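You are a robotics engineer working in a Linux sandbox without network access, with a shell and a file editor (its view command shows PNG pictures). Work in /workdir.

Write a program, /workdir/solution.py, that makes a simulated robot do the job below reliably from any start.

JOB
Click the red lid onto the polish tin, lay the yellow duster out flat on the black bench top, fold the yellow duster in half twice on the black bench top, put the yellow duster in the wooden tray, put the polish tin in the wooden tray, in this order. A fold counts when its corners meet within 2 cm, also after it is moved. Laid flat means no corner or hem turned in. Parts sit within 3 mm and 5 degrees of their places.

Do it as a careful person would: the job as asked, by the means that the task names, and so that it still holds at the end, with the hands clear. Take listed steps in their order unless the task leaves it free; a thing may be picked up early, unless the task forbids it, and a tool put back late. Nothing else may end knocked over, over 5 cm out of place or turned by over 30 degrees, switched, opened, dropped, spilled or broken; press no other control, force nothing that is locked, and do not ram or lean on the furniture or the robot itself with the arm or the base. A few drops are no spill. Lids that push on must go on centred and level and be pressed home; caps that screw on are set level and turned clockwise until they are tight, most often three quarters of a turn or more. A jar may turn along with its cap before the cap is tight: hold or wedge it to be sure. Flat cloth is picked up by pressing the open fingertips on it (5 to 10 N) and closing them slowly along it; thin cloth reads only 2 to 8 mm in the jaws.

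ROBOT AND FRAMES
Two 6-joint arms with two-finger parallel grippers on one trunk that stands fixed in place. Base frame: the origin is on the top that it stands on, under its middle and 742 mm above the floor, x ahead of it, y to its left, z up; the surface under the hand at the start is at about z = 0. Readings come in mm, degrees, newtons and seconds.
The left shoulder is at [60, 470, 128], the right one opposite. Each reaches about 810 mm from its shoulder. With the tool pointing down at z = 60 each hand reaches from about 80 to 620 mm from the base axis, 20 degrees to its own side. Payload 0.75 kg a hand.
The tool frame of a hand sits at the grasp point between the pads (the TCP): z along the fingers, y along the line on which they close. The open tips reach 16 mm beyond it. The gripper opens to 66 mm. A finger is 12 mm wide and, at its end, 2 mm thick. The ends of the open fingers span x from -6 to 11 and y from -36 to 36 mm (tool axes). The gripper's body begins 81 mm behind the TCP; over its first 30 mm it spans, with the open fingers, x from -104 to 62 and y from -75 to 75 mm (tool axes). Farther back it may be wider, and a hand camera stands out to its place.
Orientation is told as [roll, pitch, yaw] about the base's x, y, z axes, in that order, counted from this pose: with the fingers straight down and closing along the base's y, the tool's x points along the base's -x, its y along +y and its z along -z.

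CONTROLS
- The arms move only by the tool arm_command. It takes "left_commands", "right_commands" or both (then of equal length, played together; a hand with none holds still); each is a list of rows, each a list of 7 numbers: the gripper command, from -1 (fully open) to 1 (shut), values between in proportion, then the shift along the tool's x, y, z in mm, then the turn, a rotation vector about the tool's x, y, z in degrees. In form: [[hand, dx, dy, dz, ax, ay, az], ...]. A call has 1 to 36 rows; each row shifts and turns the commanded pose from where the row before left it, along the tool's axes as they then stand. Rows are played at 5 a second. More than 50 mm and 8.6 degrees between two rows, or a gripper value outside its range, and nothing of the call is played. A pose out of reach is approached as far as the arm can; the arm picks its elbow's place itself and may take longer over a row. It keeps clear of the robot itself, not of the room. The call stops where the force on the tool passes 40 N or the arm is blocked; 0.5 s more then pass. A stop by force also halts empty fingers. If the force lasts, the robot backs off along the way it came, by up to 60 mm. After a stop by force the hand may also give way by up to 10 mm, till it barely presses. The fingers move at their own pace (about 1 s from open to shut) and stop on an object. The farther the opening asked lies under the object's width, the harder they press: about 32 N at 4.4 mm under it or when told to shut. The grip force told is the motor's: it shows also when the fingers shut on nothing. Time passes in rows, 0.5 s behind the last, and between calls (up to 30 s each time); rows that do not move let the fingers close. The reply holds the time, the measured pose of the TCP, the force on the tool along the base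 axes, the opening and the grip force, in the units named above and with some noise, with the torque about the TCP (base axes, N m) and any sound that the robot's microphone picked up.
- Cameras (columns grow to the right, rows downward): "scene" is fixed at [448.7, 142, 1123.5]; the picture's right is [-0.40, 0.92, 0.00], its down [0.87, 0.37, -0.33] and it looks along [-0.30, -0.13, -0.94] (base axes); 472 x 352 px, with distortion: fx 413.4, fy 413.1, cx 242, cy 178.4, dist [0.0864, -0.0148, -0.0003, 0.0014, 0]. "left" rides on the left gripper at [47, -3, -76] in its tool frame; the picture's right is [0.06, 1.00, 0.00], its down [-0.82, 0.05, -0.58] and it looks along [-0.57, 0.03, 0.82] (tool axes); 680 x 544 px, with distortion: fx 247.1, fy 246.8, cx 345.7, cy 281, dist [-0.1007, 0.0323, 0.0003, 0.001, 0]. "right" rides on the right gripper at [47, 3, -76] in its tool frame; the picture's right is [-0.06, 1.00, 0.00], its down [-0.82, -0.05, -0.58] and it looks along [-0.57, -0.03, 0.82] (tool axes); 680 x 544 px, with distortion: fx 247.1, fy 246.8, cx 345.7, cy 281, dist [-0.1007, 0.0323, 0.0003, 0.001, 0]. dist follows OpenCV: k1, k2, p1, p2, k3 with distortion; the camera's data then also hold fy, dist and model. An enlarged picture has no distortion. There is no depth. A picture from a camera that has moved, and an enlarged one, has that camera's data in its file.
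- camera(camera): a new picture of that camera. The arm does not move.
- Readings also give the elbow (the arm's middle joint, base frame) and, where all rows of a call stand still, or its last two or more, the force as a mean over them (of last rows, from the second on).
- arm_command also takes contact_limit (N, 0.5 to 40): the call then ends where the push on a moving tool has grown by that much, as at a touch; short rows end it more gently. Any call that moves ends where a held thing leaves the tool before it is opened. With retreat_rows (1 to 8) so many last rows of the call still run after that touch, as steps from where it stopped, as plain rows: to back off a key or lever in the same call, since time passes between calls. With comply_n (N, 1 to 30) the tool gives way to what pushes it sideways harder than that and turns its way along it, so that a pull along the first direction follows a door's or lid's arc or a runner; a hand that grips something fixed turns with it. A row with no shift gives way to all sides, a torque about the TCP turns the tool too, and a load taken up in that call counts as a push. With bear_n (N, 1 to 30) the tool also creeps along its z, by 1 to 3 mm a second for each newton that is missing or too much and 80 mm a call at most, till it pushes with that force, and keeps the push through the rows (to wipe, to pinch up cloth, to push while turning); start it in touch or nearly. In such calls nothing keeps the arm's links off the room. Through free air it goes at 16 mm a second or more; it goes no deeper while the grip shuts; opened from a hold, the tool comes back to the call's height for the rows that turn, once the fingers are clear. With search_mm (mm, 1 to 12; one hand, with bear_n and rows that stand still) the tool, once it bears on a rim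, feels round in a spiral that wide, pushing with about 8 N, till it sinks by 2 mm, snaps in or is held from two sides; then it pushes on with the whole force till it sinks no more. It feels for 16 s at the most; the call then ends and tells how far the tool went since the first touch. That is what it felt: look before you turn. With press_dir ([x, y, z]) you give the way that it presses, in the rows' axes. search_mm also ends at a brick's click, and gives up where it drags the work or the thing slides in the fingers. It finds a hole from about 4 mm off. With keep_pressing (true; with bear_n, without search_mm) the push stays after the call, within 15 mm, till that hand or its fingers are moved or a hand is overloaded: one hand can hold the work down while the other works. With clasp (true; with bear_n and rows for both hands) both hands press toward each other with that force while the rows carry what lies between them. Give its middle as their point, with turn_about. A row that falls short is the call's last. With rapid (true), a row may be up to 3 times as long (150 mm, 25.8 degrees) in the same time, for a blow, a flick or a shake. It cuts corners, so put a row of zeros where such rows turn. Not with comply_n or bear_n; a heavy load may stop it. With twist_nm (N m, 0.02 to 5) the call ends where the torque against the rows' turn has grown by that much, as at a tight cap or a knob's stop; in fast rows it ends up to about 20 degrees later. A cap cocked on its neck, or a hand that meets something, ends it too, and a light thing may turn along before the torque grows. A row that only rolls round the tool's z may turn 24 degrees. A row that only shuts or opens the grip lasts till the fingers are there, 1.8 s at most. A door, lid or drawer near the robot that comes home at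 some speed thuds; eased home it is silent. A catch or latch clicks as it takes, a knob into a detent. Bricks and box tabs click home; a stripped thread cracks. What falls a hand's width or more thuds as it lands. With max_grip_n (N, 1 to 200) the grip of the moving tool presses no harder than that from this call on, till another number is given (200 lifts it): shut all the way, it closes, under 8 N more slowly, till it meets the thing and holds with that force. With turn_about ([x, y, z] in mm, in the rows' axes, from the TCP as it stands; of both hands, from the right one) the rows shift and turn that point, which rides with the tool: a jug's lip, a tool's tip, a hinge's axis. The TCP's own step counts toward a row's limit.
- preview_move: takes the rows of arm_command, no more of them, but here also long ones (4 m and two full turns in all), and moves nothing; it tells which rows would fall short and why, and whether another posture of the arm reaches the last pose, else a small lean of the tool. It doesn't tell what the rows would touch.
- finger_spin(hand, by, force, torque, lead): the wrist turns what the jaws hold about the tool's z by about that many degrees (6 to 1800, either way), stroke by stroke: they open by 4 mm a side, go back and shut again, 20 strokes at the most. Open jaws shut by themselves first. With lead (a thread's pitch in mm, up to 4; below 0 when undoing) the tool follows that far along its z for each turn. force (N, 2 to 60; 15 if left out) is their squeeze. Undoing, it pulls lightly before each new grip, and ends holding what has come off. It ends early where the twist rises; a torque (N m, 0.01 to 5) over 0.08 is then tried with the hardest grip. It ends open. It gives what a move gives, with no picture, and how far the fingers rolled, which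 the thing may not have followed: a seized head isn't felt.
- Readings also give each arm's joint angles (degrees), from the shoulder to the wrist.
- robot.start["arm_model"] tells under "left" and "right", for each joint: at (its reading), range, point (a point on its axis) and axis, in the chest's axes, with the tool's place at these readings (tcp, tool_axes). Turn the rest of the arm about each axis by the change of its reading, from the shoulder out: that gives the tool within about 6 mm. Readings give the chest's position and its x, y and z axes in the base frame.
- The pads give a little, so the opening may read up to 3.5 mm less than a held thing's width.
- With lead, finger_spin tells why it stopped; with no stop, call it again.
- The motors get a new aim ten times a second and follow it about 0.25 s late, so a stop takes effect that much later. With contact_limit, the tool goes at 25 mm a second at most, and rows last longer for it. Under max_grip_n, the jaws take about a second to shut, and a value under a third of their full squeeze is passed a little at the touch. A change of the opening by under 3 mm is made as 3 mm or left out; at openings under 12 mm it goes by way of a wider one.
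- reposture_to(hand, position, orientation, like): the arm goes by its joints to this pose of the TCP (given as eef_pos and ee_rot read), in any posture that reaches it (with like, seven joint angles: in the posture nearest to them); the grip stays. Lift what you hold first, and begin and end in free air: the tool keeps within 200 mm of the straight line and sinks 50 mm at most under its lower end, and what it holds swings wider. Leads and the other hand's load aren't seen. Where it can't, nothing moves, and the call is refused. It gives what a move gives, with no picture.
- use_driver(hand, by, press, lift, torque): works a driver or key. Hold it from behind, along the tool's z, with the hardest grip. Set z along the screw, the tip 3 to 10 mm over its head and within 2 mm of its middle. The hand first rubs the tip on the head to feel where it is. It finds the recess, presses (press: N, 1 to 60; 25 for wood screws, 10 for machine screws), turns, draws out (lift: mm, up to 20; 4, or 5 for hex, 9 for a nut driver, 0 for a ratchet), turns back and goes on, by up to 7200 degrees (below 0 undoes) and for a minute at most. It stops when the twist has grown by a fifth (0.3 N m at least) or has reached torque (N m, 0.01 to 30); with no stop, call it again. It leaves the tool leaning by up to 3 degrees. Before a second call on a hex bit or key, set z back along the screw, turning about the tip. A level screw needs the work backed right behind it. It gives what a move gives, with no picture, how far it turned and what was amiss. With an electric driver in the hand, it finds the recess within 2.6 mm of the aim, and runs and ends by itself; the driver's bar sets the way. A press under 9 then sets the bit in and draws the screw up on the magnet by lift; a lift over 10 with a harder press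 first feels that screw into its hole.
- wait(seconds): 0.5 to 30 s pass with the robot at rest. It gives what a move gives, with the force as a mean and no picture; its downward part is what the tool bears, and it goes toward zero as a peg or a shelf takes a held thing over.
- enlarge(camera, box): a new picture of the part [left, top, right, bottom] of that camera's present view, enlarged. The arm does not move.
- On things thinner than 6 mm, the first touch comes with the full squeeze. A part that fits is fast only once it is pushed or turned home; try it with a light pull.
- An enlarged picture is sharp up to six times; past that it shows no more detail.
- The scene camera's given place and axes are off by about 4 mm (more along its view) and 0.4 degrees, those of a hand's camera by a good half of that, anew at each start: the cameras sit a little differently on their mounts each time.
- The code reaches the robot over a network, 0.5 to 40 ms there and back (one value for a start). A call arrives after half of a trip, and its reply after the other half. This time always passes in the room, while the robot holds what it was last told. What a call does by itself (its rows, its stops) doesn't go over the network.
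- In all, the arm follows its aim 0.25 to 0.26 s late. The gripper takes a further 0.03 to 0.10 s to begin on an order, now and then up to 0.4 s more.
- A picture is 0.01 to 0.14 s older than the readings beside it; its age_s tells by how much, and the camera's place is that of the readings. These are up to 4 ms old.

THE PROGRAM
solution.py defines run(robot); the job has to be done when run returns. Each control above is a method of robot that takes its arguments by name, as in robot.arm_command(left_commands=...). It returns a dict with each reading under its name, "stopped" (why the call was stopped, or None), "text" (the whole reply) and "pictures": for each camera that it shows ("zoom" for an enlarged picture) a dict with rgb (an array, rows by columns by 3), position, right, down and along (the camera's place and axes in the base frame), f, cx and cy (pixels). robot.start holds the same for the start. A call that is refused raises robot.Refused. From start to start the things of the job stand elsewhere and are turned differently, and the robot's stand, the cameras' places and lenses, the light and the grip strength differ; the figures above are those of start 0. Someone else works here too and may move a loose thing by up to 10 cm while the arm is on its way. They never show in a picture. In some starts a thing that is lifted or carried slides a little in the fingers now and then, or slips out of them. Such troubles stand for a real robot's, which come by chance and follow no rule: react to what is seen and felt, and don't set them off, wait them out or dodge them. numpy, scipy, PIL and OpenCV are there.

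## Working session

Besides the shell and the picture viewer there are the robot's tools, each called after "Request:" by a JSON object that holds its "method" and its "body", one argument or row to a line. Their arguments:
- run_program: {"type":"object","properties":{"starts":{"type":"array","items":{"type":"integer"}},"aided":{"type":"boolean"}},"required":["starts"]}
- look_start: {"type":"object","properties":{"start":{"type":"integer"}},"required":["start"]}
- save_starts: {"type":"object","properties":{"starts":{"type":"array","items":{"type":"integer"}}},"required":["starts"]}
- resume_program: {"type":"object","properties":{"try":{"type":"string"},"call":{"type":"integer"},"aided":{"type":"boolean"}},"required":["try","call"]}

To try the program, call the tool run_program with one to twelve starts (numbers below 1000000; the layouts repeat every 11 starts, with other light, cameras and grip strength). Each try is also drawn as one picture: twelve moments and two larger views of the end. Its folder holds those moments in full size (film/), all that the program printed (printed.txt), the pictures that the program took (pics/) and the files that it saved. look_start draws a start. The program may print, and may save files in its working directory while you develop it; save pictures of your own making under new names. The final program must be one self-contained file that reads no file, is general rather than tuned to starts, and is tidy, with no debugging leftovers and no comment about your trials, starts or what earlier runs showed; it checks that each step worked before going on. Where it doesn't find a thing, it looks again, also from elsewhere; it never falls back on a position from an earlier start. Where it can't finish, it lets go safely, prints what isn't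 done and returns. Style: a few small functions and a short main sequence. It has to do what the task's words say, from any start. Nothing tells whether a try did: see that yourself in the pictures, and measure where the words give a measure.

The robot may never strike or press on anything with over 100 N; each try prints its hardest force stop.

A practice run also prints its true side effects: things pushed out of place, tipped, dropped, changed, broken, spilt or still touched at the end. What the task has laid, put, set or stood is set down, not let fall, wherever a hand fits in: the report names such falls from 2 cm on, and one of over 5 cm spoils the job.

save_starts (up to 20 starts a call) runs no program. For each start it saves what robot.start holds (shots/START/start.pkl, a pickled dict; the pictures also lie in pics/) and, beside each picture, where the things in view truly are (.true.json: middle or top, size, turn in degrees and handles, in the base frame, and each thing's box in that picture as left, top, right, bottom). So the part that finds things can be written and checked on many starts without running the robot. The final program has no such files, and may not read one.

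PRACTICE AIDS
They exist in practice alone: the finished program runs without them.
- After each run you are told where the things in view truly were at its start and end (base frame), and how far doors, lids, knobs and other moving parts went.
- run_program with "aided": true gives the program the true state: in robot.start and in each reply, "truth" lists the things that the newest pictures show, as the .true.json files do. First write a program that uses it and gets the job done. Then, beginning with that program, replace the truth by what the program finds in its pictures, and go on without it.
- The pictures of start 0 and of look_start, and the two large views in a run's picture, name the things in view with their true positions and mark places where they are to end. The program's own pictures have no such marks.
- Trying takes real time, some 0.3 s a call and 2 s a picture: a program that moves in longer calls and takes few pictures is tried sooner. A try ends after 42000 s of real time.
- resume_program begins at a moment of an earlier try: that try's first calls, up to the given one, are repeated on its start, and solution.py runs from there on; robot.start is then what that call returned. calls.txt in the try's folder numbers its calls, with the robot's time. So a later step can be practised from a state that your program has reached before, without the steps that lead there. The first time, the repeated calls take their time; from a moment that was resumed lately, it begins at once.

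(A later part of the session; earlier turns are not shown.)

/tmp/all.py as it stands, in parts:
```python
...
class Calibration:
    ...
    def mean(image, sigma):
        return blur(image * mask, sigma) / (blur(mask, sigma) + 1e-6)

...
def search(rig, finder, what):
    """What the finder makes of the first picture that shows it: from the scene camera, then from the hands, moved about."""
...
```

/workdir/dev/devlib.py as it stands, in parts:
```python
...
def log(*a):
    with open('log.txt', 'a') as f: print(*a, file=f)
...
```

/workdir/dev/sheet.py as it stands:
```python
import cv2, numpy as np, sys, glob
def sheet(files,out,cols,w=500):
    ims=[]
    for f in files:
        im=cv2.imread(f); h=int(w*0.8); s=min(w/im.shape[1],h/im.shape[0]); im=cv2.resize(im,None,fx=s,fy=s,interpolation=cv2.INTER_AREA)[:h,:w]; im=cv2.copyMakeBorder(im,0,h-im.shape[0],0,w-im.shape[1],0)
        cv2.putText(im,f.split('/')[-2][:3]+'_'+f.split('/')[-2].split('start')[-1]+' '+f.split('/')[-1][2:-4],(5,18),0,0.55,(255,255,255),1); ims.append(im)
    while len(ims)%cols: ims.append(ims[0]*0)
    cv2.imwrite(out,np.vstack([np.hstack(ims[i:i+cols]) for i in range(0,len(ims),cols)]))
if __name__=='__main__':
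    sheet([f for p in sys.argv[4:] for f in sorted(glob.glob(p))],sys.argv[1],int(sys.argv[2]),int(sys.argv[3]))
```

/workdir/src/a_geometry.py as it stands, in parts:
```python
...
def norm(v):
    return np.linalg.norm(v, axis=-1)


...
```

View /workdir/v/a.png

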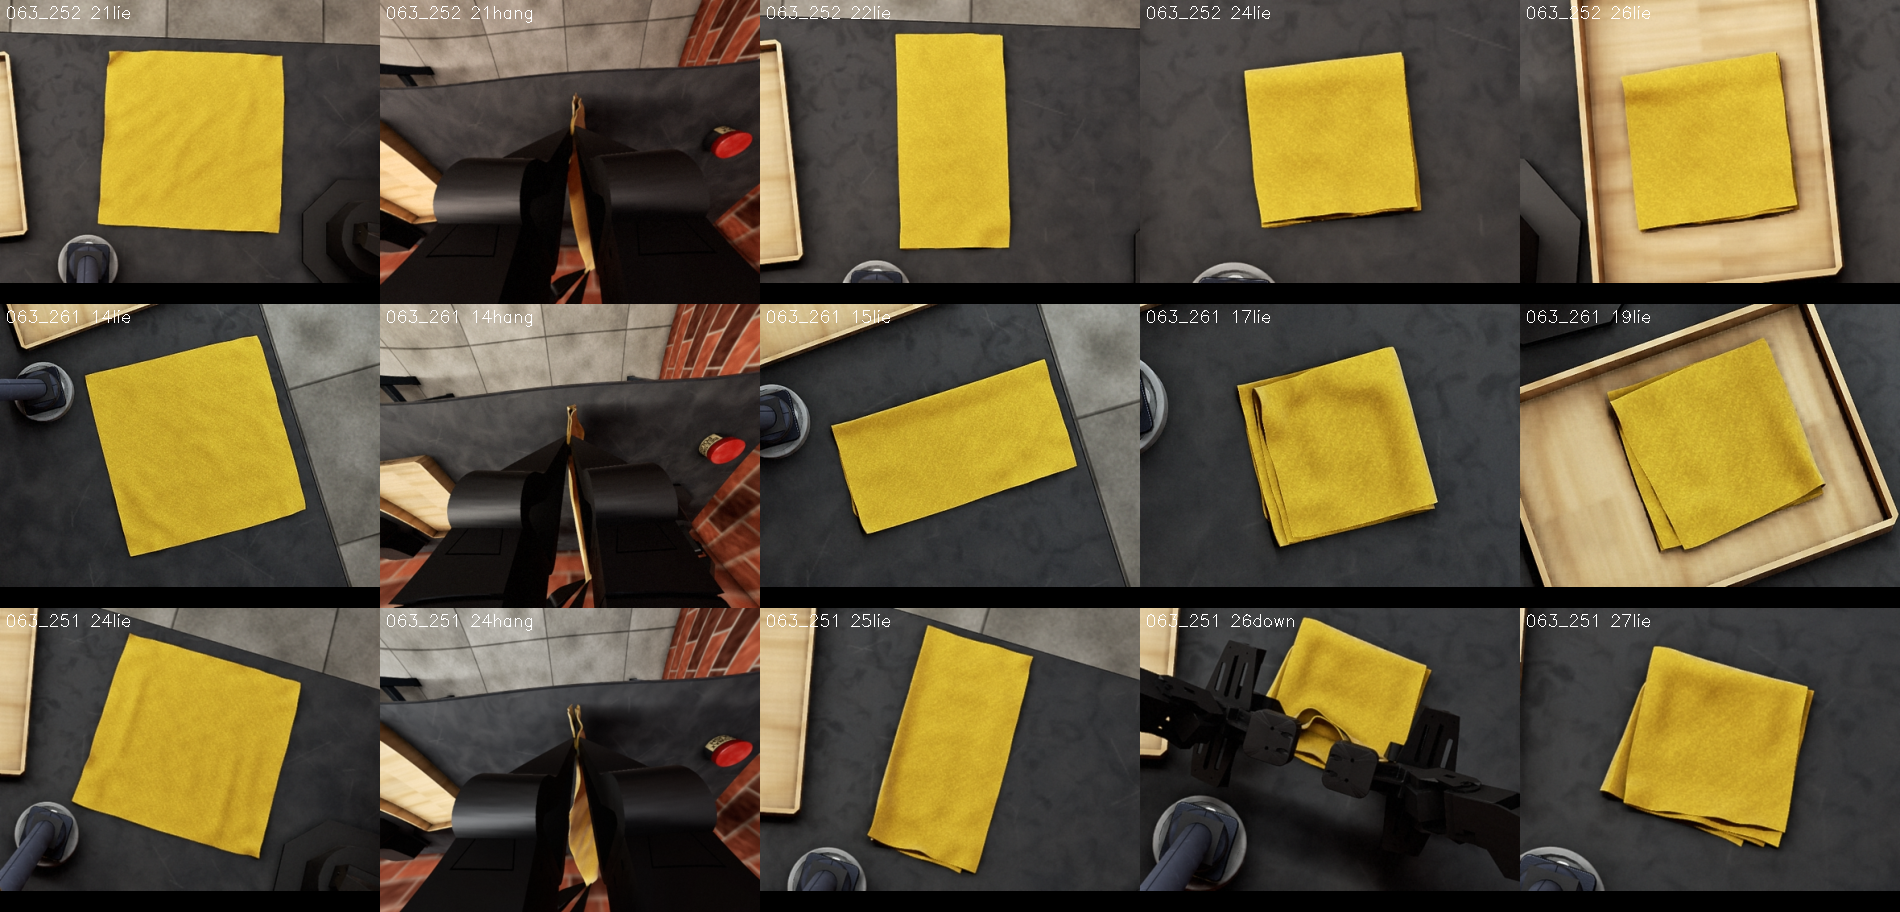

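```bash
cd /workdir; cat > dev/o46.py <<'EOF'
import re,glob,json,numpy as np,sys
def corners(l):
    m=re.search(r'(\[\[-?\d+, -?\d+, -?\d+\].*?\]\]) open',l); return np.array(json.loads(m.group(1))) if m else None
for f in sorted(sum([glob.glob(f'runs/{r}_start*/log.txt') for r in sys.argv[1:]],[])):
    L=open(f).read().splitlines()
    for i,l in enumerate(L):
        if l.startswith('> fold_once'):
            before=[x for x in L[:i] if 'LIE' in x][-1]; rest=L[i:]
            j=[k for k,x in enumerate(rest) if 'LIE' in x]
            if not j: continue
            after=rest[j[0]]; hang=[x for x in rest[:j[0]] if 'hang' in x]; pin=[x for x in rest[:j[0]] if 'pinch' in x]
            B,A=corners(before),corners(after)
            if B is None or not hang: continue
            H=corners(hang[0]); s=-1 if B[:,1].mean()<0 else 1
            c=B.mean(0); names={}
            for k in range(4): names[('R' if B[k,0]<c[0] else 'F')+('n' if (B[k,1]-c[1])*s>0 else 'f')]=k
            print(f[5:17], 'w',re.search(r'w=(\[.*?\])',hang[0]).group(1), 'top', re.search(r'top (\S+)',after).group(1), re.search(r'frame=(\[.*?\])',after).group(1))
            for e in 'RF':
                a,b=names[e+'f'],names[e+'n']
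                print(f'    {e} ids {a}{b} z {B[a,2]:2d} {B[b,2]:2d} | hang',H[a],H[b],'| after',A[a],A[b],'d',A[a]-A[b],round(np.linalg.norm(A[a]-A[b])))
EOF
python3 dev/o46.py 060 063
```

```text
060_start220 w [2.8, 2.9] top 15.0 [318.9 159. ]
    R ids 23 z  1  6 | hang [  74 -279   38] [ 384 -249   22] | after [  83 -185    5] [ 395 -171    6] d [-312  -14   -1] 312
    F ids 10 z  1  1 | hang [  86 -268   38] [ 388 -243   22] | after [  84 -175    3] [ 396 -168    1] d [-312   -7    2] 312
060_start221 w [2.3, 2.3] top 18.0 [319.8 158.9]
    R ids 03 z  1  1 | hang [  72 -264   40] [ 384 -233   25] | after [  86 -187   13] [ 400 -164    3] d [-314  -23   10] 315
    F ids 12 z  1  1 | hang [  94 -266   46] [ 387 -232   23] | after [  87 -173   16] [ 395 -162    1] d [-308  -11   15] 309
060_start222 w [2.2, 2.4] top 10.0 [319.5 159.9]
    R ids 21 z  1  1 | hang [  65 -255   43] [ 376 -228   23] | after [  76 -183    7] [ 391 -171    2] d [-315  -12    5] 315
    F ids 30 z  1  1 | hang [  78 -261   35] [ 384 -225   19] | after [  79 -182    5] [ 393 -169    1] d [-314  -13    4] 314
060_start224 w [2.3, 2.5] top 13.0 [319.2 159.8]
    R ids 01 z  1  1 | hang [  70 -271   41] [ 377 -232   28] | after [  82 -185    7] [ 391 -164    5] d [-309  -21    2] 310
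    F ids 32 z  1  1 | hang [  94 -270   39] [ 383 -232   23] | after [  85 -182    4] [ 394 -166    4] d [-309  -16    0] 309
060_start225 w [2.6, 2.6] top 15.0 [321.  159.7]
    R ids 03 z  1  1 | hang [  65 -271   39] [ 375 -244   22] | after [  75 -190    2] [ 391 -178    2] d [-316  -12    0] 316
    F ids 12 z 12  1 | hang [  72 -262   37] [ 381 -245   21] | after [  74 -178    1] [ 389 -174    1] d [-315   -4    0] 315
060_start226 w [2.0, 2.0] top 13.0 [320.5 160.7]
    R ids 01 z  2  1 | hang [  68 -259   40] [ 379 -247   25] | after [  79 -181    3] [ 389 -172    9] d [-310   -9   -6] 310
    F ids 32 z  1  5 | hang [  79 -261   30] [ 385 -241   25] | after [  84 -180    1] [ 393 -167    1] d [-309  -13    0] 309
060_start227 w [2.4, 2.4] top 16.0 [158.7 321.6]
    R ids 12 z  9  3 | hang [ 77 267  41] [384 237  21] | after [ 86 183  11] [399 173   4] d [-313   10    7] 313
    F ids 03 z  1  5 | hang [ 72 263  31] [384 229  23] | after [ 82 182   5] [397 160   1] d [-315   22    4] 316
060_start228 w [3.0, 2.7] top 19.0 [319.1 158.4]
    R ids 23 z  1 16 | hang [  76 -255   42] [ 378 -257   44] | after [  86 -183    5] [ 384 -150   19] d [-298  -33  -14] 300
    F ids 10 z  1  5 | hang [  79 -256   37] [ 385 -224   26] | after [  83 -181    4] [ 394 -172    1] d [-311   -9    3] 311
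060_start229 w [2.6, 2.6] top 12.0 [319.8 159. ]
    R ids 03 z  6  1 | hang [  68 -275   38] [ 380 -235   25] | after [  77 -186    8] [ 391 -168    4] d [-314  -18    4] 315
    F ids 12 z  1  3 | hang [  90 -269   47] [ 384 -231   20] | after [  81 -182    3] [ 392 -169    1] d [-311  -13    2] 311
060_start230 w [2.3, 2.7] top 13.0 [318.9 159.3]
    R ids 03 z  1  7 | hang [  70 -263   39] [ 380 -246   24] | after [  79 -187    2] [ 390 -172    9] d [-311  -15   -7] 311
    F ids 12 z  1  4 | hang [  81 -264   30] [ 385 -233   22] | after [  85 -186    1] [ 394 -172    1] d [-309  -14    0] 309
063_start250 w [2.6, 2.4] top 14.0 [318.9 159.3]
    R ids 21 z 10  8 | hang [  75 -272   41] [ 380 -239   25] | after [  87 -182   14] [ 393 -165   11] d [-306  -17    3] 306
    F ids 30 z 10  1 | hang [  77 -254   32] [ 386 -239   23] | after [  83 -181    1] [ 397 -166    3] d [-314  -15   -2] 314
063_start251 w [2.7, 2.4] top 29.0 [327.1 156.1]
    R ids 10 z  7  8 | hang [  72 -269   47] [ 384 -241   24] | after [  78 -178    3] [ 394 -174    7] d [-316   -4   -4] 316
    F ids 23 z 10  1 | hang [  79 -231   38] [ 385 -232   22] | after [  73 -159    1] [ 389 -171    4] d [-316   12   -3] 316
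063_start252 w [2.4, 1.9] top 11.0 [317.5 160. ]
    R ids 23 z  1  1 | hang [  67 -282   36] [ 377 -243   22] | after [  77 -188    1] [ 389 -173    3] d [-312  -15   -2] 312
    F ids 10 z 14  1 | hang [  76 -252   29] [ 382 -241   21] | after [  95 -171    1] [ 391 -170    1] d [-296   -1    0] 296
063_start253 w [2.5, 2.3] top 16.0 [321.7 157.4]
    R ids 12 z  5  1 | hang [  75 -266   43] [ 389 -255   23] | after [  89 -180    7] [ 405 -166    1] d [-316  -14    6] 316
    F ids 03 z  1  5 | hang [  75 -269   34] [ 381 -233   26] | after [  86 -183    2] [ 400 -159    1] d [-314  -24    1] 315
063_start254 w [3.1, 2.7] top 14.0 [319.4 160.5]
    R ids 21 z  2  5 | hang [  70 -257   38] [ 383 -234   23] | after [  88 -192    9] [ 402 -167    7] d [-314  -25    2] 315
    F ids 30 z  1  1 | hang [  77 -254   37] [ 386 -232   24] | after [  88 -182    6] [ 400 -163    1] d [-312  -19    5] 313
063_start255 w [2.5, 2.6] top 27.0 [320.8 159.3]
    R ids 03 z  1  3 | hang [  69 -265   40] [ 378 -232   25] | after [  83 -183    7] [ 393 -161   19] d [-310  -22  -12] 311
    F ids 12 z  1  4 | hang [  81 -264   35] [ 380 -230   23] | after [  88 -181    4] [ 390 -152   22] d [-302  -29  -18] 304
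063_start256 w [2.7, 2.4] top 14.0 [321.2 158.1]
    R ids 10 z  1  1 | hang [  82 -251   41] [ 385 -226   21] | after [  88 -193    1] [ 399 -178    1] d [-311  -15    0] 311
    F ids 23 z  1  1 | hang [  79 -250   29] [ 378 -228   24] | after [  84 -188    1] [ 391 -172    1] d [-307  -16    0] 307
063_start258 w [2.3, 2.2] top 18.0 [322.  157.6]
    R ids 01 z  1  6 | hang [  74 -257   35] [ 379 -253   27] | after [  91 -167    3] [ 393 -168   14] d [-302    1  -11] 302
    F ids 32 z  6  1 | hang [  83 -261   32] [ 388 -245   24] | after [  88 -177    1] [ 398 -164    7] d [-310  -13   -6] 310
063_start259 w [2.6, 2.2] top 20.0 [317.6 159. ]
    R ids 23 z  1  1 | hang [  73 -258   43] [ 378 -237   23] | after [  83 -182    6] [ 389 -174    8] d [-306   -8   -2] 306
    F ids 10 z  5  1 | hang [  76 -251   38] [ 385 -237   24] | after [  84 -170   14] [ 392 -168    7] d [-308   -2    7] 308
063_start261 w [2.2, 1.8] top 18.0 [322.9 157.6]
    R ids 21 z 10  2 | hang [  72 -276   43] [ 383 -244   21] | after [  86 -181   18] [ 392 -171    4] d [-306  -10   14] 306
    F ids 30 z  1  1 | hang [  85 -265   41] [ 385 -242   24] | after [  86 -157    9] [ 391 -169    1] d [-305   12    8] 305
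```

```bash
cd /workdir; grep -n -A12 "LIE 23" runs/063_start257/log.txt | cut -c1-330 | head -14; python3 dev/sheet.py v/a.png 4 470 runs/063_start257/k_2[23]lie.png runs/063_start257/k_23hang.png runs/063_start257/k_24lie.png runs/063_start253/k_26{lie,shut,hang,down}.png runs/063_start253/k_27lie.png runs/063_start259/k_19{hang,down}.png runs/063_start259/k_20lie.png; grep -A9 "LIE 26" runs/063_start253/log.txt | cut -c1-330
```

```text
83:   duster LIE 23 t=742 cover=0.842 sides=[270.9 309.4 229.9 278.8] frame=[289.  315.9] [[305, -66, 1], [90, -13, 1], [69, -269, 1], [380, -267, 5]] open 0.84 top 27.0 pairs 257 all 386 xy 386
84-> sheet *x twist -47 length 280 worth 0.09
85-   pinch t=764 (48, 11, 0, 1.65, (0, inf), 0) True left at [171.1 -18.8] closing 92 lean 0 w=2.5 right at [ 348.1 -251.2] closing -178 lean 26 w=2.9
86-   duster hang w=[2.5, 2.9] [[63, -14, 203], [27, 46, 318], [6, -89, 131], [22, -281, 299]] open 0.24 top 393.0 pairs 256 all 328 xy 327
87-   duster LIE 24 t=781 cover=0.054 sides=[109.4  89.8  38.4  82.3] frame=[110.1  81.4] [[512, -71, -739], [431, -9, -734], [575, -5, -739], [320, -115, -736]] open 0.31 top -691.0 pairs 197 all 278 xy 278
88-   duster LIE 25 t=781 cover=0.053 sides=[108.5  89.6  37.   80.9] frame=[108.5  80.5] [[512, -71, -739], [431, -9, -734], [575, -5, -739], [320, -115, -736]] open 0.31 top -691.0 pairs 197 all 278 xy 278
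89-> fetch t=781 . 11
90-   duster LIE 26 t=793 cover=0.054 sides=[109.2  89.8  37.2  83.8] frame=[110.2  81.4] [[512, -71, -739], [431, -9, -734], [575, -5, -739], [320, -115, -736]] open 0.31 top -691.0 pairs 197 all 278 xy 278
91-   duster LIE 27 t=793 cover=0.053 sides=[108.5  89.6  36.9  80.9] frame=[108.5  80.5] [[512, -71, -739], [431, -9, -734], [575, -5, -739], [320, -115, -736]] open 0.31 top -691.0 pairs 197 all 278 xy 278
92-> fetch t=793 . 7
93-   duster LIE 28 t=804 cover=0.054 sides=[108.7  89.5  38.5  82.1] frame=[109.7  81.5] [[512, -71, -739], [431, -9, -734], [575, -5, -739], [320, -115, -736]] open 0.31 top -691.0 pairs 197 all 278 xy 278
94-   duster LIE 29 t=804 cover=0.053 sides=[108.5  89.6  36.9  80.9] frame=[108.5  80.5] [[512, -71, -739], [431, -9, -734], [575, -5, -739], [320, -115, -736]] open 0.31 top -691.0 pairs 197 all 278 xy 278
95-> fetch t=804 . 15
   duster LIE 26 t=718 cover=0.253 sides=[149.8 147.3 157.4 153.7] frame=[162.5 161.1] [[286, -63, 2], [289, -61, 7], [272, -60, 9], [281, -50, 13]] open 0.25 top 22.0 pairs 14 all 18 xy 17
   tray [214. 226.   0.] 6 [218.0, 224.0, 14.0]
> carry_by_faces t=718 . 0
   plan {'left': (45, -20, [25, 25], array([416.8,  76.9,   2. ]), array([225.1, 287.9,  26. ]), -174), 'right': (45, -20, [37, 37], array([416.8, -40.4,   2. ]), array([234.6, 171. ,  26. ]), -174)}
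> take_by_faces t=718 7.5
   duster shut t=732 goal [[408.8, 76.9, 8.0], [408.8, -40.4, 8.0]] tips [[409.0, 74.9, 17.7], [407.0, -37.7, 15.3]] w=[3.4, 4.0] [[288, -57, 2], [291, -55, 6], [274, -54, 8], [282, -44, 13]] open 0.25 top 38.0 pairs 14 all 18 xy 17
< take_by_faces True
   duster hang w=[3.4, 4.0] [[87, 143, 48], [85, 143, 46], [73, 151, 22], [69, 143, 44]] open 0.07 top 197.0 pairs 24 all 31 xy 18
   duster down t=740 goal [[237.0, 289.2, 19.0], [246.5, 172.2, 19.0]] tips [[231.1, 287.5, 20.6], [238.8, 173.5, 22.7]] w=[3.6, 4.0] [[161, 138, 8], [151, 141, 8], [107, 149, 13], [120, 146, 13]] open 0.23 top 46.0 pairs 13 all 55 xy 55
< carry_by_faces True
```

View /workdir/v/a.png

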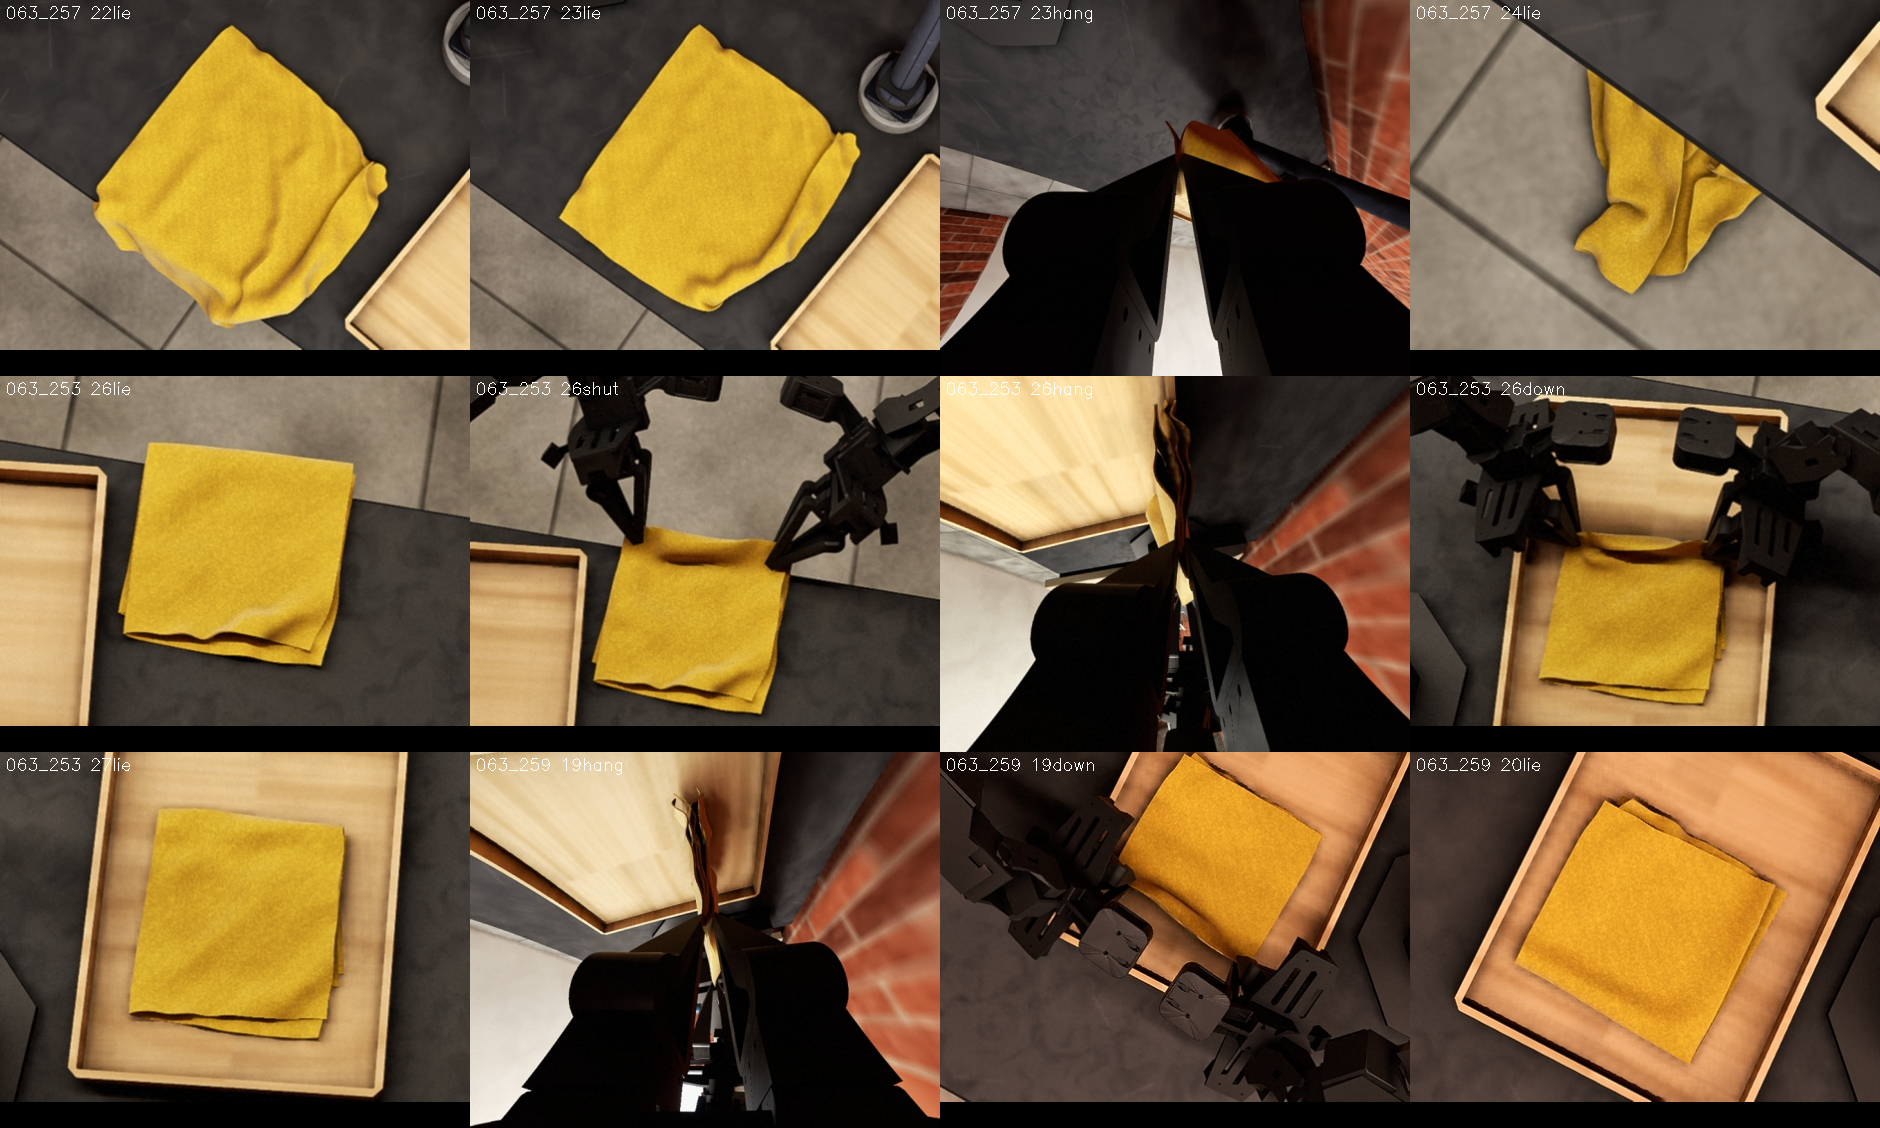

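```bash
cd /workdir; cat > dev/o47.py <<'EOF'
import re,glob,json,numpy as np,sys
def corners(l):
    m=re.search(r'(\[\[-?\d+, -?\d+, -?\d+\].*?\]\]) open',l); return np.array(json.loads(m.group(1))) if m else None
for f in sorted(sum([glob.glob(f'runs/{r}_start*/log.txt') for r in sys.argv[1:]],[])):
    L=open(f).read().splitlines()
    for i,l in enumerate(L):
        if l.startswith('> sheet *x') and not L[i+1].startswith('> sheet'):
            before=[x for x in L[:i] if 'LIE' in x][-1]; rest=L[i:]
            j=[k for k,x in enumerate(rest) if 'LIE' in x]
            if len(j)<2 or float(re.search(r'cover=(\S+)',before).group(1))<0.95: continue
            hang=[x for x in rest[:j[0]] if 'hang' in x]
            if not hang or not any('tug' in x for x in rest[j[0]:j[1]]): continue
            B,H,A,T=map(corners,(before,hang[0],rest[j[0]],rest[j[1]]))
            ids=np.argsort(H[:,2])[:2]; ids=ids[np.argsort(np.abs(H[ids,1]))]
            fl=[x for x in rest[j[1]-2:j[1]+2] if 'flaws' in x]
            fl=eval(fl[-1].split('flaws')[1]) if fl else []
            fl=[min(fl,key=lambda c:np.hypot(c[0]-T[k,0],c[1]-T[k,1]))[2:] for k in ids] if fl else ''
            print(f[5:8],f[14:17],l.split()[4].rjust(4),'ids',ids,'z',B[ids,2],'hang',H[ids].tolist(),'laid',A[ids].tolist(),round(np.linalg.norm(np.subtract(*A[ids]))),'tugged',T[ids,2],round(np.linalg.norm(np.subtract(*T[ids]))),fl)
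EOF
python3 dev/o47.py 060 063
```

```text
060 220  -94 ids [2 3] z [1 4] hang [[-10, -30, 53], [29, -312, 32]] laid [[182, -9, 2], [168, -318, 5]] 309 tugged [1 5] 313 [(-1, True), (4, True)]
060 220    0 ids [1 0] z [24  5] hang [[41, -53, 50], [14, -344, 43]] laid [[168, -51, 23], [149, -343, 5]] 293 tugged [23  4] 299 [(19, False), (0, True)]
060 221  -91 ids [0 3] z [1 1] hang [[-14, -29, 47], [30, -321, 41]] laid [[181, 20, 1], [146, -292, 1]] 314 tugged [1 1] 316 [(-2, True), (3, True)]
060 222  -93 ids [2 1] z [1 1] hang [[-13, -53, 30], [43, -335, 35]] laid [[157, -28, 1], [171, -341, 1]] 313 tugged [1 1] 315 [(0, True), (4, True)]
060 223  -89 ids [2 3] z [1 1] hang [[-16, -28, 53], [42, -276, 66]] laid [[179, 36, 1], [178, -260, 11]] 296 tugged [ 1 10] 301 [(-2, True), (12, False)]
060 223  -86 ids [3 0] z [10  1] hang [[30, -2, 88], [25, -296, 30]] laid [[197, -9, 10], [150, -306, 6]] 301 tugged [10  1] 305 [(11, False), (0, True)]
060 223    1 ids [3 0] z [10  1] hang [[27, -43, 48], [64, -338, 48]] laid [[167, -29, 10], [150, -332, 1]] 304 tugged [10  1] 305 [(11, False), (0, True)]
060 223  -88 ids [0 1] z [1 7] hang [[-10, -30, 55], [43, -306, 31]] laid [[176, -1, 5], [160, -312, 7]] 311 tugged [3 7] 315 [(-1, True), (3, True)]
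060 223  -89 ids [1 2] z [7 2] hang [[-20, -51, 43], [29, -342, 50]] laid [[151, -32, 7], [155, -344, 2]] 312 tugged [7 3] 313 [(4, True), (-1, True)]
060 223  -89 ids [2 3] z [3 8] hang [[-30, -19, 76], [20, -294, 52]] laid [[177, -1, 3], [165, -303, 9]] 302 tugged [3 8] 305 [(-2, True), (12, False)]
060 223  -86 ids [3 0] z [8 3] hang [[44, -14, 88], [36, -299, 35]] laid [[208, -33, 1], [145, -308, 2]] 282 tugged [1 1] 285 [(36, False), (1, True)]
060 223    3 ids [3 0] z [1 1] hang [[36, -40, 51], [43, -339, 43]] laid [[186, -46, 1], [143, -329, 2]] 286 tugged [1 1] 287 [(36, False), (0, True)]
060 223    3 ids [3 0] z [1 1] hang [[35, -38, 47], [21, -338, 35]] laid [[184, -40, 1], [138, -323, 1]] 287 tugged [1 1] 287 [(36, False), (0, True)]
060 223  -87 ids [0 1] z [1 4] hang [[-34, -40, 43], [32, -331, 58]] laid [[166, -13, 1], [167, -326, 3]] 313 tugged [1 2] 315 [(-3, True), (5, True)]
060 223   -2 ids [0 1] z [1 2] hang [[32, -1, 50], [64, -301, 41]] laid [[150, -10, 2], [150, -322, 2]] 312 tugged [2 2] 314 [(-2, True), (6, True)]
060 224    2 ids [3 0] z [1 4] hang [[61, -65, 46], [19, -346, 38]] laid [[208, -75, 1], [147, -320, 6]] 253 tugged [1 4] 255 [(39, False), (0, True)]
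060 224  -88 ids [0 1] z [4 1] hang [[-21, -23, 52], [40, -315, 39]] laid [[179, 3, 5], [150, -309, 1]] 313 tugged [4 1] 315 [(-1, True), (7, True)]
060 228    1 ids [1 2] z [1 1] hang [[41, -69, 30], [-25, -341, 46]] laid [[162, -59, 1], [153, -353, 1]] 294 tugged [1 1] 297 [(16, False), (1, True)]
060 228  -83 ids [2 3] z [ 1 12] hang [[30, -32, 47], [16, -304, 54]] laid [[174, 5, 1], [184, -289, 12]] 294 tugged [ 1 12] 299 [(0, True), (21, True)]
060 229    1 ids [1 0] z [1 6] hang [[78, -77, 43], [-23, -339, 31]] laid [[199, -76, 1], [144, -339, 6]] 269 tugged [1 6] 273 [(36, False), (0, True)]
060 229    1 ids [1 0] z [1 6] hang [[74, -72, 44], [46, -354, 40]] laid [[198, -70, 1], [142, -332, 8]] 268 tugged [1 6] 271 [(35, False), (0, True)]
060 229  -89 ids [0 3] z [6 1] hang [[-27, -44, 42], [6, -331, 56]] laid [[174, -6, 7], [165, -321, 2]] 315 tugged [6 1] 315 [(-1, True), (8, True)]
060 230   12 ids [0 3] z [1 1] hang [[48, -20, 64], [39, -301, 26]] laid [[156, -22, 1], [158, -327, 9]] 305 tugged [1 7] 312 [(-1, True), (6, True)]
063 250  -90 ids [3 2] z [1 6] hang [[32, -42, 57], [21, -339, 39]] laid [[192, -21, 12], [151, -318, 9]] 300 tugged [12  8] 302 [(12, False), (3, True)]
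063 250  -88 ids [2 1] z [8 9] hang [[41, -11, 79], [49, -300, 51]] laid [[198, 5, 15], [158, -295, 10]] 303 tugged [10  8] 309 [(4, True), (8, True)]
063 251  -87 ids [3 0] z [9 1] hang [[21, -27, 85], [41, -308, 36]] laid [[187, -14, 11], [143, -313, 1]] 302 tugged [10  1] 306 [(11, False), (2, True)]
063 252  -82 ids [1 2] z [23  1] hang [[7, -33, 65], [-20, -324, 55]] laid [[183, -30, 23], [150, -323, 1]] 296 tugged [21  1] 301 [(21, False), (1, True)]
063 252  -93 ids [2 3] z [1 1] hang [[-10, -51, 30], [55, -332, 35]] laid [[154, -22, 1], [152, -333, 1]] 311 tugged [1 1] 314 [(-1, True), (5, True)]
063 253  -77 ids [1 2] z [1 2] hang [[55, -49, 27], [27, -350, 46]] laid [[161, -13, 6], [144, -324, 3]] 311 tugged [5 1] 316 [(2, True), (1, True)]
063 255  -99 ids [2 1] z [1 1] hang [[-16, -26, 52], [61, -276, 56]] laid [[198, 48, 1], [175, -241, 1]] 290 tugged [1 1] 297 [(-1, True), (14, False)]
063 255  -87 ids [1 0] z [1 1] hang [[-9, -50, 41], [-8, -324, 34]] laid [[164, -41, 1], [145, -334, 1]] 294 tugged [1 1] 297 [(12, False), (1, True)]
063 255  -89 ids [0 3] z [1 1] hang [[-61, -57, 54], [35, -318, 45]] laid [[180, 1, 1], [149, -310, 1]] 313 tugged [1 2] 313 [(0, True), (6, True)]
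063 256    1 ids [1 0] z [1 1] hang [[43, -52, 37], [30, -329, 28]] laid [[175, -24, 1], [136, -319, 1]] 298 tugged [1 1] 300 [(11, False), (0, True)]
063 256   -4 ids [1 0] z [1 1] hang [[49, -73, 42], [9, -358, 46]] laid [[165, -45, 1], [146, -343, 1]] 299 tugged [1 1] 301 [(10, False), (0, True)]
063 256  -91 ids [0 3] z [1 1] hang [[-10, -50, 33], [68, -321, 43]] laid [[157, -6, 1], [162, -304, 1]] 298 tugged [1 1] 300 [(-1, True), (17, False)]
063 256  -85 ids [3 2] z [1 4] hang [[-12, -28, 63], [52, -315, 47]] laid [[192, -29, 1], [148, -319, 1]] 293 tugged [1 1] 298 [(16, False), (0, True)]
063 256  -88 ids [2 1] z [1 2] hang [[-28, -44, 35], [67, -316, 43]] laid [[163, -1, 1], [166, -299, 1]] 298 tugged [1 1] 300 [(-1, True), (14, False)]
063 256  -88 ids [1 0] z [1 1] hang [[11, -30, 66], [15, -313, 36]] laid [[165, -20, 1], [152, -332, 1]] 312 tugged [1 1] 314 [(3, True), (0, True)]
063 260   88 ids [2 3] z [4 1] hang [[1, 31, 51], [50, 320, 72]] laid [[169, 14, 4], [186, 311, 1]] 298 tugged [3 1] 298 [(0, True), (20, False)]
063 260   84 ids [3 0] z [1 6] hang [[39, 47, 63], [-39, 324, 49]] laid [[195, 25, 1], [134, 307, 6]] 289 tugged [1 4] 297 [(15, False), (1, True)]
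063 260   88 ids [0 1] z [4 5] hang [[-31, 13, 77], [24, 304, 29]] laid [[177, 4, 5], [144, 316, 5]] 314 tugged [4 5] 314 [(0, True), (6, True)]
063 260   90 ids [1 2] z [4 1] hang [[52, 20, 89], [-28, 294, 31]] laid [[218, 50, 1], [132, 312, 1]] 276 tugged [1 1] 275 [(37, False), (2, True)]
063 260   83 ids [1 2] z [1 1] hang [[43, 56, 112], [51, 302, 44]] laid [[239, 28, 1], [140, 296, 4]] 286 tugged [1 4] 287 [(33, False), (3, True)]
063 261  -84 ids [3 2] z [1 7] hang [[31, -48, 51], [9, -330, 51]] laid [[197, -23, 1], [150, -316, 6]] 297 tugged [ 1 10] 300 [(10, False), (0, True)]
063 261  -89 ids [2 1] z [10  2] hang [[-22, -33, 66], [41, -317, 39]] laid [[197, 5, 10], [157, -303, 1]] 311 tugged [10  2] 314 [(0, True), (5, True)]
```

```bash
cd /workdir; cat > dev/o48.py <<'EOF'
import re,glob,json,numpy as np,sys
np.set_printoptions(precision=0, suppress=True, linewidth=200)
def corners(l):
    m=re.search(r'(\[\[-?\d+, -?\d+, -?\d+\].*?\]\]) open',l); return np.array(json.loads(m.group(1))) if m else None
for f in sorted(sum([glob.glob(f'runs/{r}_start*/log.txt') for r in sys.argv[1:]],[])):
    L=open(f).read().splitlines()
    for i,l in enumerate(L):
        if l.startswith('> turn_over'):
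            rest=L[i:]; sh=[k for k,x in enumerate(rest) if 'duster shut' in x]
            if not sh: continue
            before=[x for x in L[:i+sh[0]] if 'LIE' in x][-1]; after=[x for x in rest[sh[0]:] if 'LIE' in x]
            dn=[x for x in rest[sh[0]:] if 'duster down' in x]
            if not after or not dn: continue
            B,S,D,A=map(corners,(before,rest[sh[0]],dn[0],after[0])); o=np.argsort(-B[:,0]); top,bot=o[:2],o[2:]
            g=json.loads(re.search(r'goal (.*?) tips',dn[0]).group(1))[1]; t=json.loads(re.search(r'tips (.*?) w=',dn[0]).group(1))[1]
            print(f[5:8],f[14:17],'jut',B[top].tolist(),'tip-goal',np.subtract(t,g),'bottom moved',(A[bot]-B[bot]).mean(0),'flop',(A[top]-D[top]).tolist(),'off',(A[top]-A[bot].mean(0)).round().astype(int).tolist(),re.search(r'frame=(\[.*?\])',after[0]).group(1))
EOF
python3 dev/o48.py 060 063; grep -n "camera\|enlarge" runs/063_start261/calls.txt | awk 'NR>1' | sed -n '1,3p'; for s in 261:406 252:579 259:476 256:368 254:480; do n=${s%:*}; t=${s#*:}; echo $n; awk -v t=$t '{print}' runs/063_start$n/calls.txt | grep -E " $t\.[0-9]| $((t-1))\.[5-9]" | cut -c1-100; done
```

```text
060 220 jut [[428, -183, 3], [427, -180, -3]] tip-goal [ 3. -0.  1.] bottom moved [-7. -1.  0.] flop [[-15, -3, -16], [-15, -2, -17]] off [[18, 0, 0], [18, -2, 4]] [161.5 160.8]
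060 221 jut [[432, -176, -7], [428, -175, -6]] tip-goal [ 5. -0.  4.] bottom moved [ -8.  -2. -10.] flop [[-32, -1, -32], [-21, -4, -20]] off [[2, 8, 5], [18, 2, 6]] [164.1 160.8]
060 222 jut [[429, -176, -11], [429, -177, -6]] tip-goal [ 2. -1.  1.] bottom moved [-2. -5. -2.] flop [[-24, -7, -23], [-27, -10, -31]] off [[0, 12, 3], [-6, 10, -1]] [159.5 163. ]
060 224 jut [[429, -175, -5], [427, -172, 1]] tip-goal [4. 0. 3.] bottom moved [-5. -3.  0.] flop [[-26, -4, -22], [-28, -5, -23]] off [[8, 4, 3], [4, 12, 2]] [159.3 161.5]
060 225 jut [[430, -183, -12], [428, -178, -12]] tip-goal [4. 0. 3.] bottom moved [-18.  -2.   0.] flop [[-33, -6, -22], [-28, -3, -21]] off [[9, 0, 10], [18, 3, 5]] [161.8 161.1]
060 226 jut [[428, -178, 2], [426, -173, -12]] tip-goal [ 4. -1.  2.] bottom moved [-4. -2.  0.] flop [[-26, -7, -27], [-24, -9, -23]] off [[0, 14, 2], [2, 10, 10]] [159.6 166.5]
060 228 jut [[425, -178, -10], [422, -158, 17]] tip-goal [ 4. -3.  0.] bottom moved [-10.  -6.   2.] flop [[-21, -4, -10], [-11, 0, -4]] off [[14, 6, 14], [25, 43, -2]] [159.5 159.3]
060 229 jut [[431, -177, -1], [427, -179, -11]] tip-goal [4. 0. 1.] bottom moved [-8. -2. -1.] flop [[-34, -9, -29], [-29, -10, -20]] off [[-4, 12, 0], [2, 8, 10]] [158.  162.6]
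060 230 jut [[433, -182, -4], [429, -181, -18]] tip-goal [5. 0. 3.] bottom moved [-2.  4.  0.] flop [[-21, -6, -23], [-18, -8, -24]] off [[3, -1, 2], [5, -2, 7]] [159.6 163.5]
063 250 jut [[430, -174, 2], [429, -176, -9]] tip-goal [5. 1. 2.] bottom moved [-12.  -4.  -3.] flop [[-32, -9, -21], [-27, -9, -16]] off [[2, 0, 4], [8, -3, 8]] [158.7 163.7]
063 251 jut [[438, -179, -1], [431, -177, -5]] tip-goal [4. 1. 2.] bottom moved [-11.   7.  -1.] flop [[-30, -14, -34], [-18, -11, -27]] off [[6, -22, 6], [20, -24, 8]] [164.6 172.8]
063 252 jut [[429, -184, -3], [428, -182, -10]] tip-goal [ 5. -1.  1.] bottom moved [-8. -2.  0.] flop [[-25, -7, -28], [-25, -8, -17]] off [[-6, -3, 2], [-6, -5, 14]] [158.2 162.9]
063 253 jut [[435, -175, -11], [427, -167, -16]] tip-goal [0. 4. 4.] bottom moved [-2.  8.  0.] flop [[-35, -15, -31], [-30, 2, -23]] off [[-16, 1, 4], [-8, 13, 10]] [165.1 161.2]
063 254 jut [[434, -180, -5], [428, -177, -11]] tip-goal [10. -1. 10.] bottom moved [-6.  0. -2.] flop [[-33, -5, -38], [-28, -5, -33]] off [[-5, 10, 0], [4, 8, 4]] [167.3 161.7]
063 255 jut [[427, -173, 16], [425, -163, 20]] tip-goal [ 4. -2.  0.] bottom moved [-2. -2. -0.] flop [[-31, -3, -22], [-27, -13, -19]] off [[-9, 6, 8], [-3, 10, 6]] [159.7 163.6]
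063 256 jut [[431, -188, -15], [426, -182, -11]] tip-goal [ 4. -1.  2.] bottom moved [-2.  4.  0.] flop [[-44, -8, -45], [-23, -3, -24]] off [[-20, -11, 2], [4, -3, 4]] [167.  169.1]
063 258 jut [[435, -168, -6], [431, -172, 5]] tip-goal [5. 0. 2.] bottom moved [-20.  -1.  -0.] flop [[-35, -15, -17], [-42, -10, -25]] off [[16, -12, 14], [10, -6, 0]] [162.5 167. ]
063 259 jut [[429, -176, -5], [426, -183, -5]] tip-goal [6. 2. 2.] bottom moved [-18.  -4.  -4.] flop [[-36, -6, -18], [-43, 1, -16]] off [[6, 0, 7], [-1, 8, 5]] [159.7 160.5]
063 261 jut [[432, -176, -14], [429, -173, -15]] tip-goal [ 2. -0. -1.] bottom moved [-12.   6.  -0.] flop [[-26, 4, -10], [-21, 13, -9]] off [[6, -10, -3], [12, -6, -3]] [160.1 161.1]
3:3 2.5 s enlarge
4:4 2.5 s enlarge
5:5 2.5 s enlarge
261
301 406.4 s arm_command
302 406.4 s camera
303 406.4 s enlarge
304 406.5 s camera
252
436 579.3 s arm_command
437 579.3 s camera
438 579.3 s enlarge
439 579.4 s camera
259
375 475.6 s arm_command
376 475.6 s camera
377 475.6 s enlarge
378 475.6 s camera
256
298 367.6 s arm_command
299 367.7 s camera
300 367.7 s enlarge
301 367.7 s camera
254
378 480.5 s arm_command
379 480.5 s camera
380 480.6 s enlarge
381 480.6 s camera
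```

```bash
cd /workdir; cat dev/cached.py; cat dev/e36.py; head -5 runs/063_start261/calls.txt; cat src/a_geometry.py | sed -n 95,241p
```

```text
@hooked('calibrate')
def _(old, rig):
    f = [x for x in sorted(glob.glob(f'/workdir/runs/*_start{start_no()}/cal.pkl')) if int(x.split('/')[3][:3]) >= 7]
    if f: rig.calibration = Calibration(pickle.load(open(f[-1], 'rb'))[1])
    else: old(rig); pickle.dump((None, rig.calibration.values), open('cal.pkl', 'wb'))
def peek(rig, hand, spot, tag):
    pic = rig.look(hand); u, v = project(pic, at(spot, 3))[0]
    box = [int(np.clip(u - 130, 0, 420)), int(np.clip(v - 105, 0, 334))]; box += [box[0] + 260, box[1] + 210]
    keep(f'{N[0]:02d}{tag}', rig.tagged(hand, rig.robot.enlarge(camera=hand, box=box)['pictures']['zoom'])); rig.look('scene')
    dust(rig, f"{tag} {now(rig)} tip {fingertips(rig.pose(hand))} w={rig.width(hand)}")
def iron(rig, hand, c, start, end, force, roll, tag):
    spot = c.place - start * c.out; fence = None
    pose = first(p for lean in LEANS for yaw in yaws_for(hand, spot, bearing(c.out)) for p in [touching(spot, turn(roll * np.cross(c.out, Z)) @ aim(yaw, lean))] if reachable(hand, *p) and reachable(hand, p[0] + 33 * c.out, p[1]) and reachable(hand, *backed(p, 60)))
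    log('iron', pose[0], 'lean', np.degrees(np.arccos(-pose[1][2, 2])))
    hover(rig, {hand: pose}, 0.0, 1.5); rig.move({hand: [raised(pose, 2)]}, pace=8)
    press = pressing(rig, [hand], force); rig.grip([hand], 0, 5, keep_pressing=True, **press); peek(rig, hand, c.place, tag + '0')
    before = 0
    for k, opening in enumerate(end):
        point, rot = rig.pose(hand); n = 6
        rig.nudge({hand: [(point + s * (opening - before) / 2 * c.out, rot, before + s * (opening - before)) for s in (0, .2, .4, .6, .8, 1, 1)]}, keep_pressing=True, **press); before = opening
        peek(rig, hand, c.place, f'{tag}{k + 1}')
    rig.lift([hand], 30); peek(rig, hand, c.place, tag + '8'); rig.robot.wait(seconds=5); peek(rig, hand, c.place, tag + '9')
def run(robot):
    rig = begin(robot); log('T', time.time()); rig.front = find_front(rig)
    points = survey(rig); c = worst(points); log(c)
    iron(rig, 'right', c, 58, (25, 38, 48, 62), 4, 0, 'a')
    survey(rig); log('T', time.time())
1 1.8 s arm_command
2 1.8 s camera
3 2.5 s enlarge
4 2.5 s enlarge
5 2.5 s enlarge
    """Joint angles for a tool pose, in the wrist posture whose forearm roll is nearest to `roll`."""
    wrist = point - TOOL * rot[:, 2] - SHOULDER[hand]
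    reach, upper, lower = norm(wrist[:2]), norm(UPPER_ARM), norm(FOREARM)
    spread = (upper ** 2 + wrist @ wrist - lower ** 2) / (2 * upper * norm(wrist))
    lean = np.arctan2(reach, wrist[2]) - np.arccos(np.clip(spread, -1, 1))
    fore = np.degrees(np.arctan2(reach - upper * np.sin(lean), wrist[2] - upper * np.cos(lean)))
    shoulder = np.degrees(lean - np.arctan2(UPPER_ARM[0], UPPER_ARM[2]))
    w = (turn(bearing(wrist) * Z) @ turn((fore - 90) * Y)).T @ rot @ FLANGE.T
    a, c = np.degrees(np.arctan2(w[1, 0], -w[2, 0])), np.degrees(np.arctan2(w[0, 1], w[0, 2]))
    b = np.degrees(np.arccos(np.clip(w[0, 0], -1, 1)))
    if abs(wrap(a - roll)) > 90:
        a, b, c = wrap(a + 180), -b, wrap(c + 180)
    return vec(bearing(wrist), shoulder, fore - shoulder, a, b, c)


def reachable(hand, point, rot):
    q = inverse(hand, point, rot)
    return bool(np.all(q > JOINT_LOW) and np.all(q < JOINT_HIGH))


def fingertips(pose):
    return pose[0] + TIP * pose[1][:, 2]


def tipped(tip, rot):
    return tip - TIP * rot[:, 2], rot


def touching(spot, rot):
    """The pose in which the lowest part of the fingertips is at a spot."""
    lean = at(rot[:, 2], 0)
    return tipped(spot + 18 * lean + 12 * norm(lean) * Z, rot)


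def backed(pose, way):
    return pose[0] - way * pose[1][:, 2], pose[1]


def raised(pose, way):
    return pose[0] + way * Z, pose[1]


def has_room(point, rot, fence=None):
    """Whether the gripper's body is clear of the leaning trunk, and in front of a plane (point, normal) if one is given."""
    body = point + BODY @ rot.T
    clear = norm(body[:, :2] + np.outer(0.24 * (body[:, 2] - 50), X[:2])).min() > 42
    return clear and (fence is None or ((body - fence[0]) @ fence[1]).min() > 5)


def reaching(hand, spot, yaw, towards=(), leans=range(0, 80, 4), fence=None, tilt=np.zeros(3)):
    """The pose that touches a spot, leaned toward one of the bearings no more than the arm needs; None if there is none."""
    for lean in leans:
        for toward in (towards or [outward(hand, spot)])[:None if lean else 1]:
            pose = touching(spot, turn(tilt) @ aim(yaw, lean, toward))
            if has_room(*pose, fence) and reachable(hand, *pose):
                return pose
    return None


# ---------------------------------------------------------------- pictures

def lens(picture):
    matrix = np.array([[picture["f"], 0, picture["cx"]], [0, picture.get("fy", picture["f"]), picture["cy"]], [0, 0, 1]])
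    return matrix, np.asarray(picture.get("dist", np.zeros(5)), float)


def camera_axes(picture):
    return np.column_stack([picture["right"], picture["down"], picture["along"]])


def placed(picture, position, axes):
    return {**picture, "position": position, "right": axes[:, 0], "down": axes[:, 1], "along": axes[:, 2]}


def project(picture, points):
    """Pixels of points; those beside or behind the camera fall far outside the picture."""
    local = (np.reshape(points, (-1, 3)) - picture["position"]) @ camera_axes(picture)
    matrix, (k1, k2, p1, p2, k3) = lens(picture)
    ahead = local[:, 2] > 0.4 * norm(local)
    x, y = (local[:, :2] / np.where(ahead, local[:, 2], 1)[:, None]).T
    r2 = x * x + y * y
    k = 1 + r2 * (k1 + r2 * (k2 + r2 * k3))
    bent = np.column_stack([x * k + 2 * p1 * x * y + p2 * (r2 + 2 * x * x), y * k + p1 * (r2 + 2 * y * y) + 2 * p2 * x * y])
    return np.where(ahead[:, None], bent * matrix.diagonal()[:2] + matrix[:2, 2], -1e4)


def rays(picture, pixels):
    pixels = np.reshape(pixels, (-1, 1, 2)).astype(float)
    flat = cv2.undistortPointsIter(pixels, *lens(picture), None, None, (3, 40, 1e-6))[:, 0]
    return unit(np.column_stack([flat, np.ones(len(flat))]) @ camera_axes(picture).T)


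def on_level(picture, pixels, z=0.0):
    """Where the pixels' rays meet the level plane at height z."""
    ways = rays(picture, pixels)
    return picture["position"] + ways * ((z - picture["position"][2]) / np.minimum(ways[:, 2:], -1e-3))


class Map:
    """A square grid on the bench, into which pictures are drawn as seen from straight above."""

    def __init__(self, middle, half, step):
        self.origin, self.step = np.asarray(middle[:2]) - half, step
        self.size = int(2 * half / step)
        self.places = self.place(np.stack(np.meshgrid(range(self.size), range(self.size)), -1))

    def place(self, cells, z=0.0):
        flat = self.origin + np.asarray(cells, float) * self.step
        return np.concatenate([flat, np.full_like(flat[..., :1], z)], -1)

    def cell(self, points):
        return (np.asarray(points)[..., :2] - self.origin) / self.step

    def draw(self, picture, *layers, z=0.0):
        pixels = project(picture, self.places + z * Z).reshape(self.size, self.size, 2).astype(np.float32)
        return [cv2.remap(layer, pixels, None, cv2.INTER_LINEAR) for layer in layers]


def blur(image, sigma):
    return cv2.GaussianBlur(np.asarray(image, np.float32), (0, 0), sigma)


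def disc(radius):
    return cv2.getStructuringElement(cv2.MORPH_ELLIPSE, (2 * int(radius) + 1,) * 2)


def patches(mask, least=1):
    """The connected parts of a mask with at least so many pixels, the largest first."""
    total, labels, stats, _ = cv2.connectedComponentsWithStats(mask.astype(np.uint8))
    return [labels == i for i in sorted(range(1, total), key=lambda i: -stats[i, 4]) if stats[i, 4] >= least]


def outline(mask):
    contours = cv2.findContours(mask.astype(np.uint8), cv2.RETR_EXTERNAL, cv2.CHAIN_APPROX_NONE)[0]
    return max(contours, key=len)[:, 0].astype(float)


def past_fingers(picture):
    """Mask of the pixels that the open fingers leave free; all of them for the scene camera."""
    height, width = picture["rgb"].shape[:2]
    if picture["camera"] == "scene":
        return np.ones((height, width), np.uint8)
    rim = [(-1.8, -1.6), (1.8, -1.6), (1.8, -0.12), (1.1, -0.1), (0.3, -0.31), (0.24, -0.08), (0.55, 0.82), (0.68, 1.3),
           (-0.68, 1.3), (-0.57, 0.82), (-0.24, -0.08), (-0.29, -0.31), (-1.15, -0.14), (-1.8, -0.15)]
    matrix = lens(picture)[0]
    return cv2.fillPoly(np.zeros((height, width), np.uint8), [np.int32(rim * matrix.diagonal()[:2] + matrix[:2, 2])], 1)
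```

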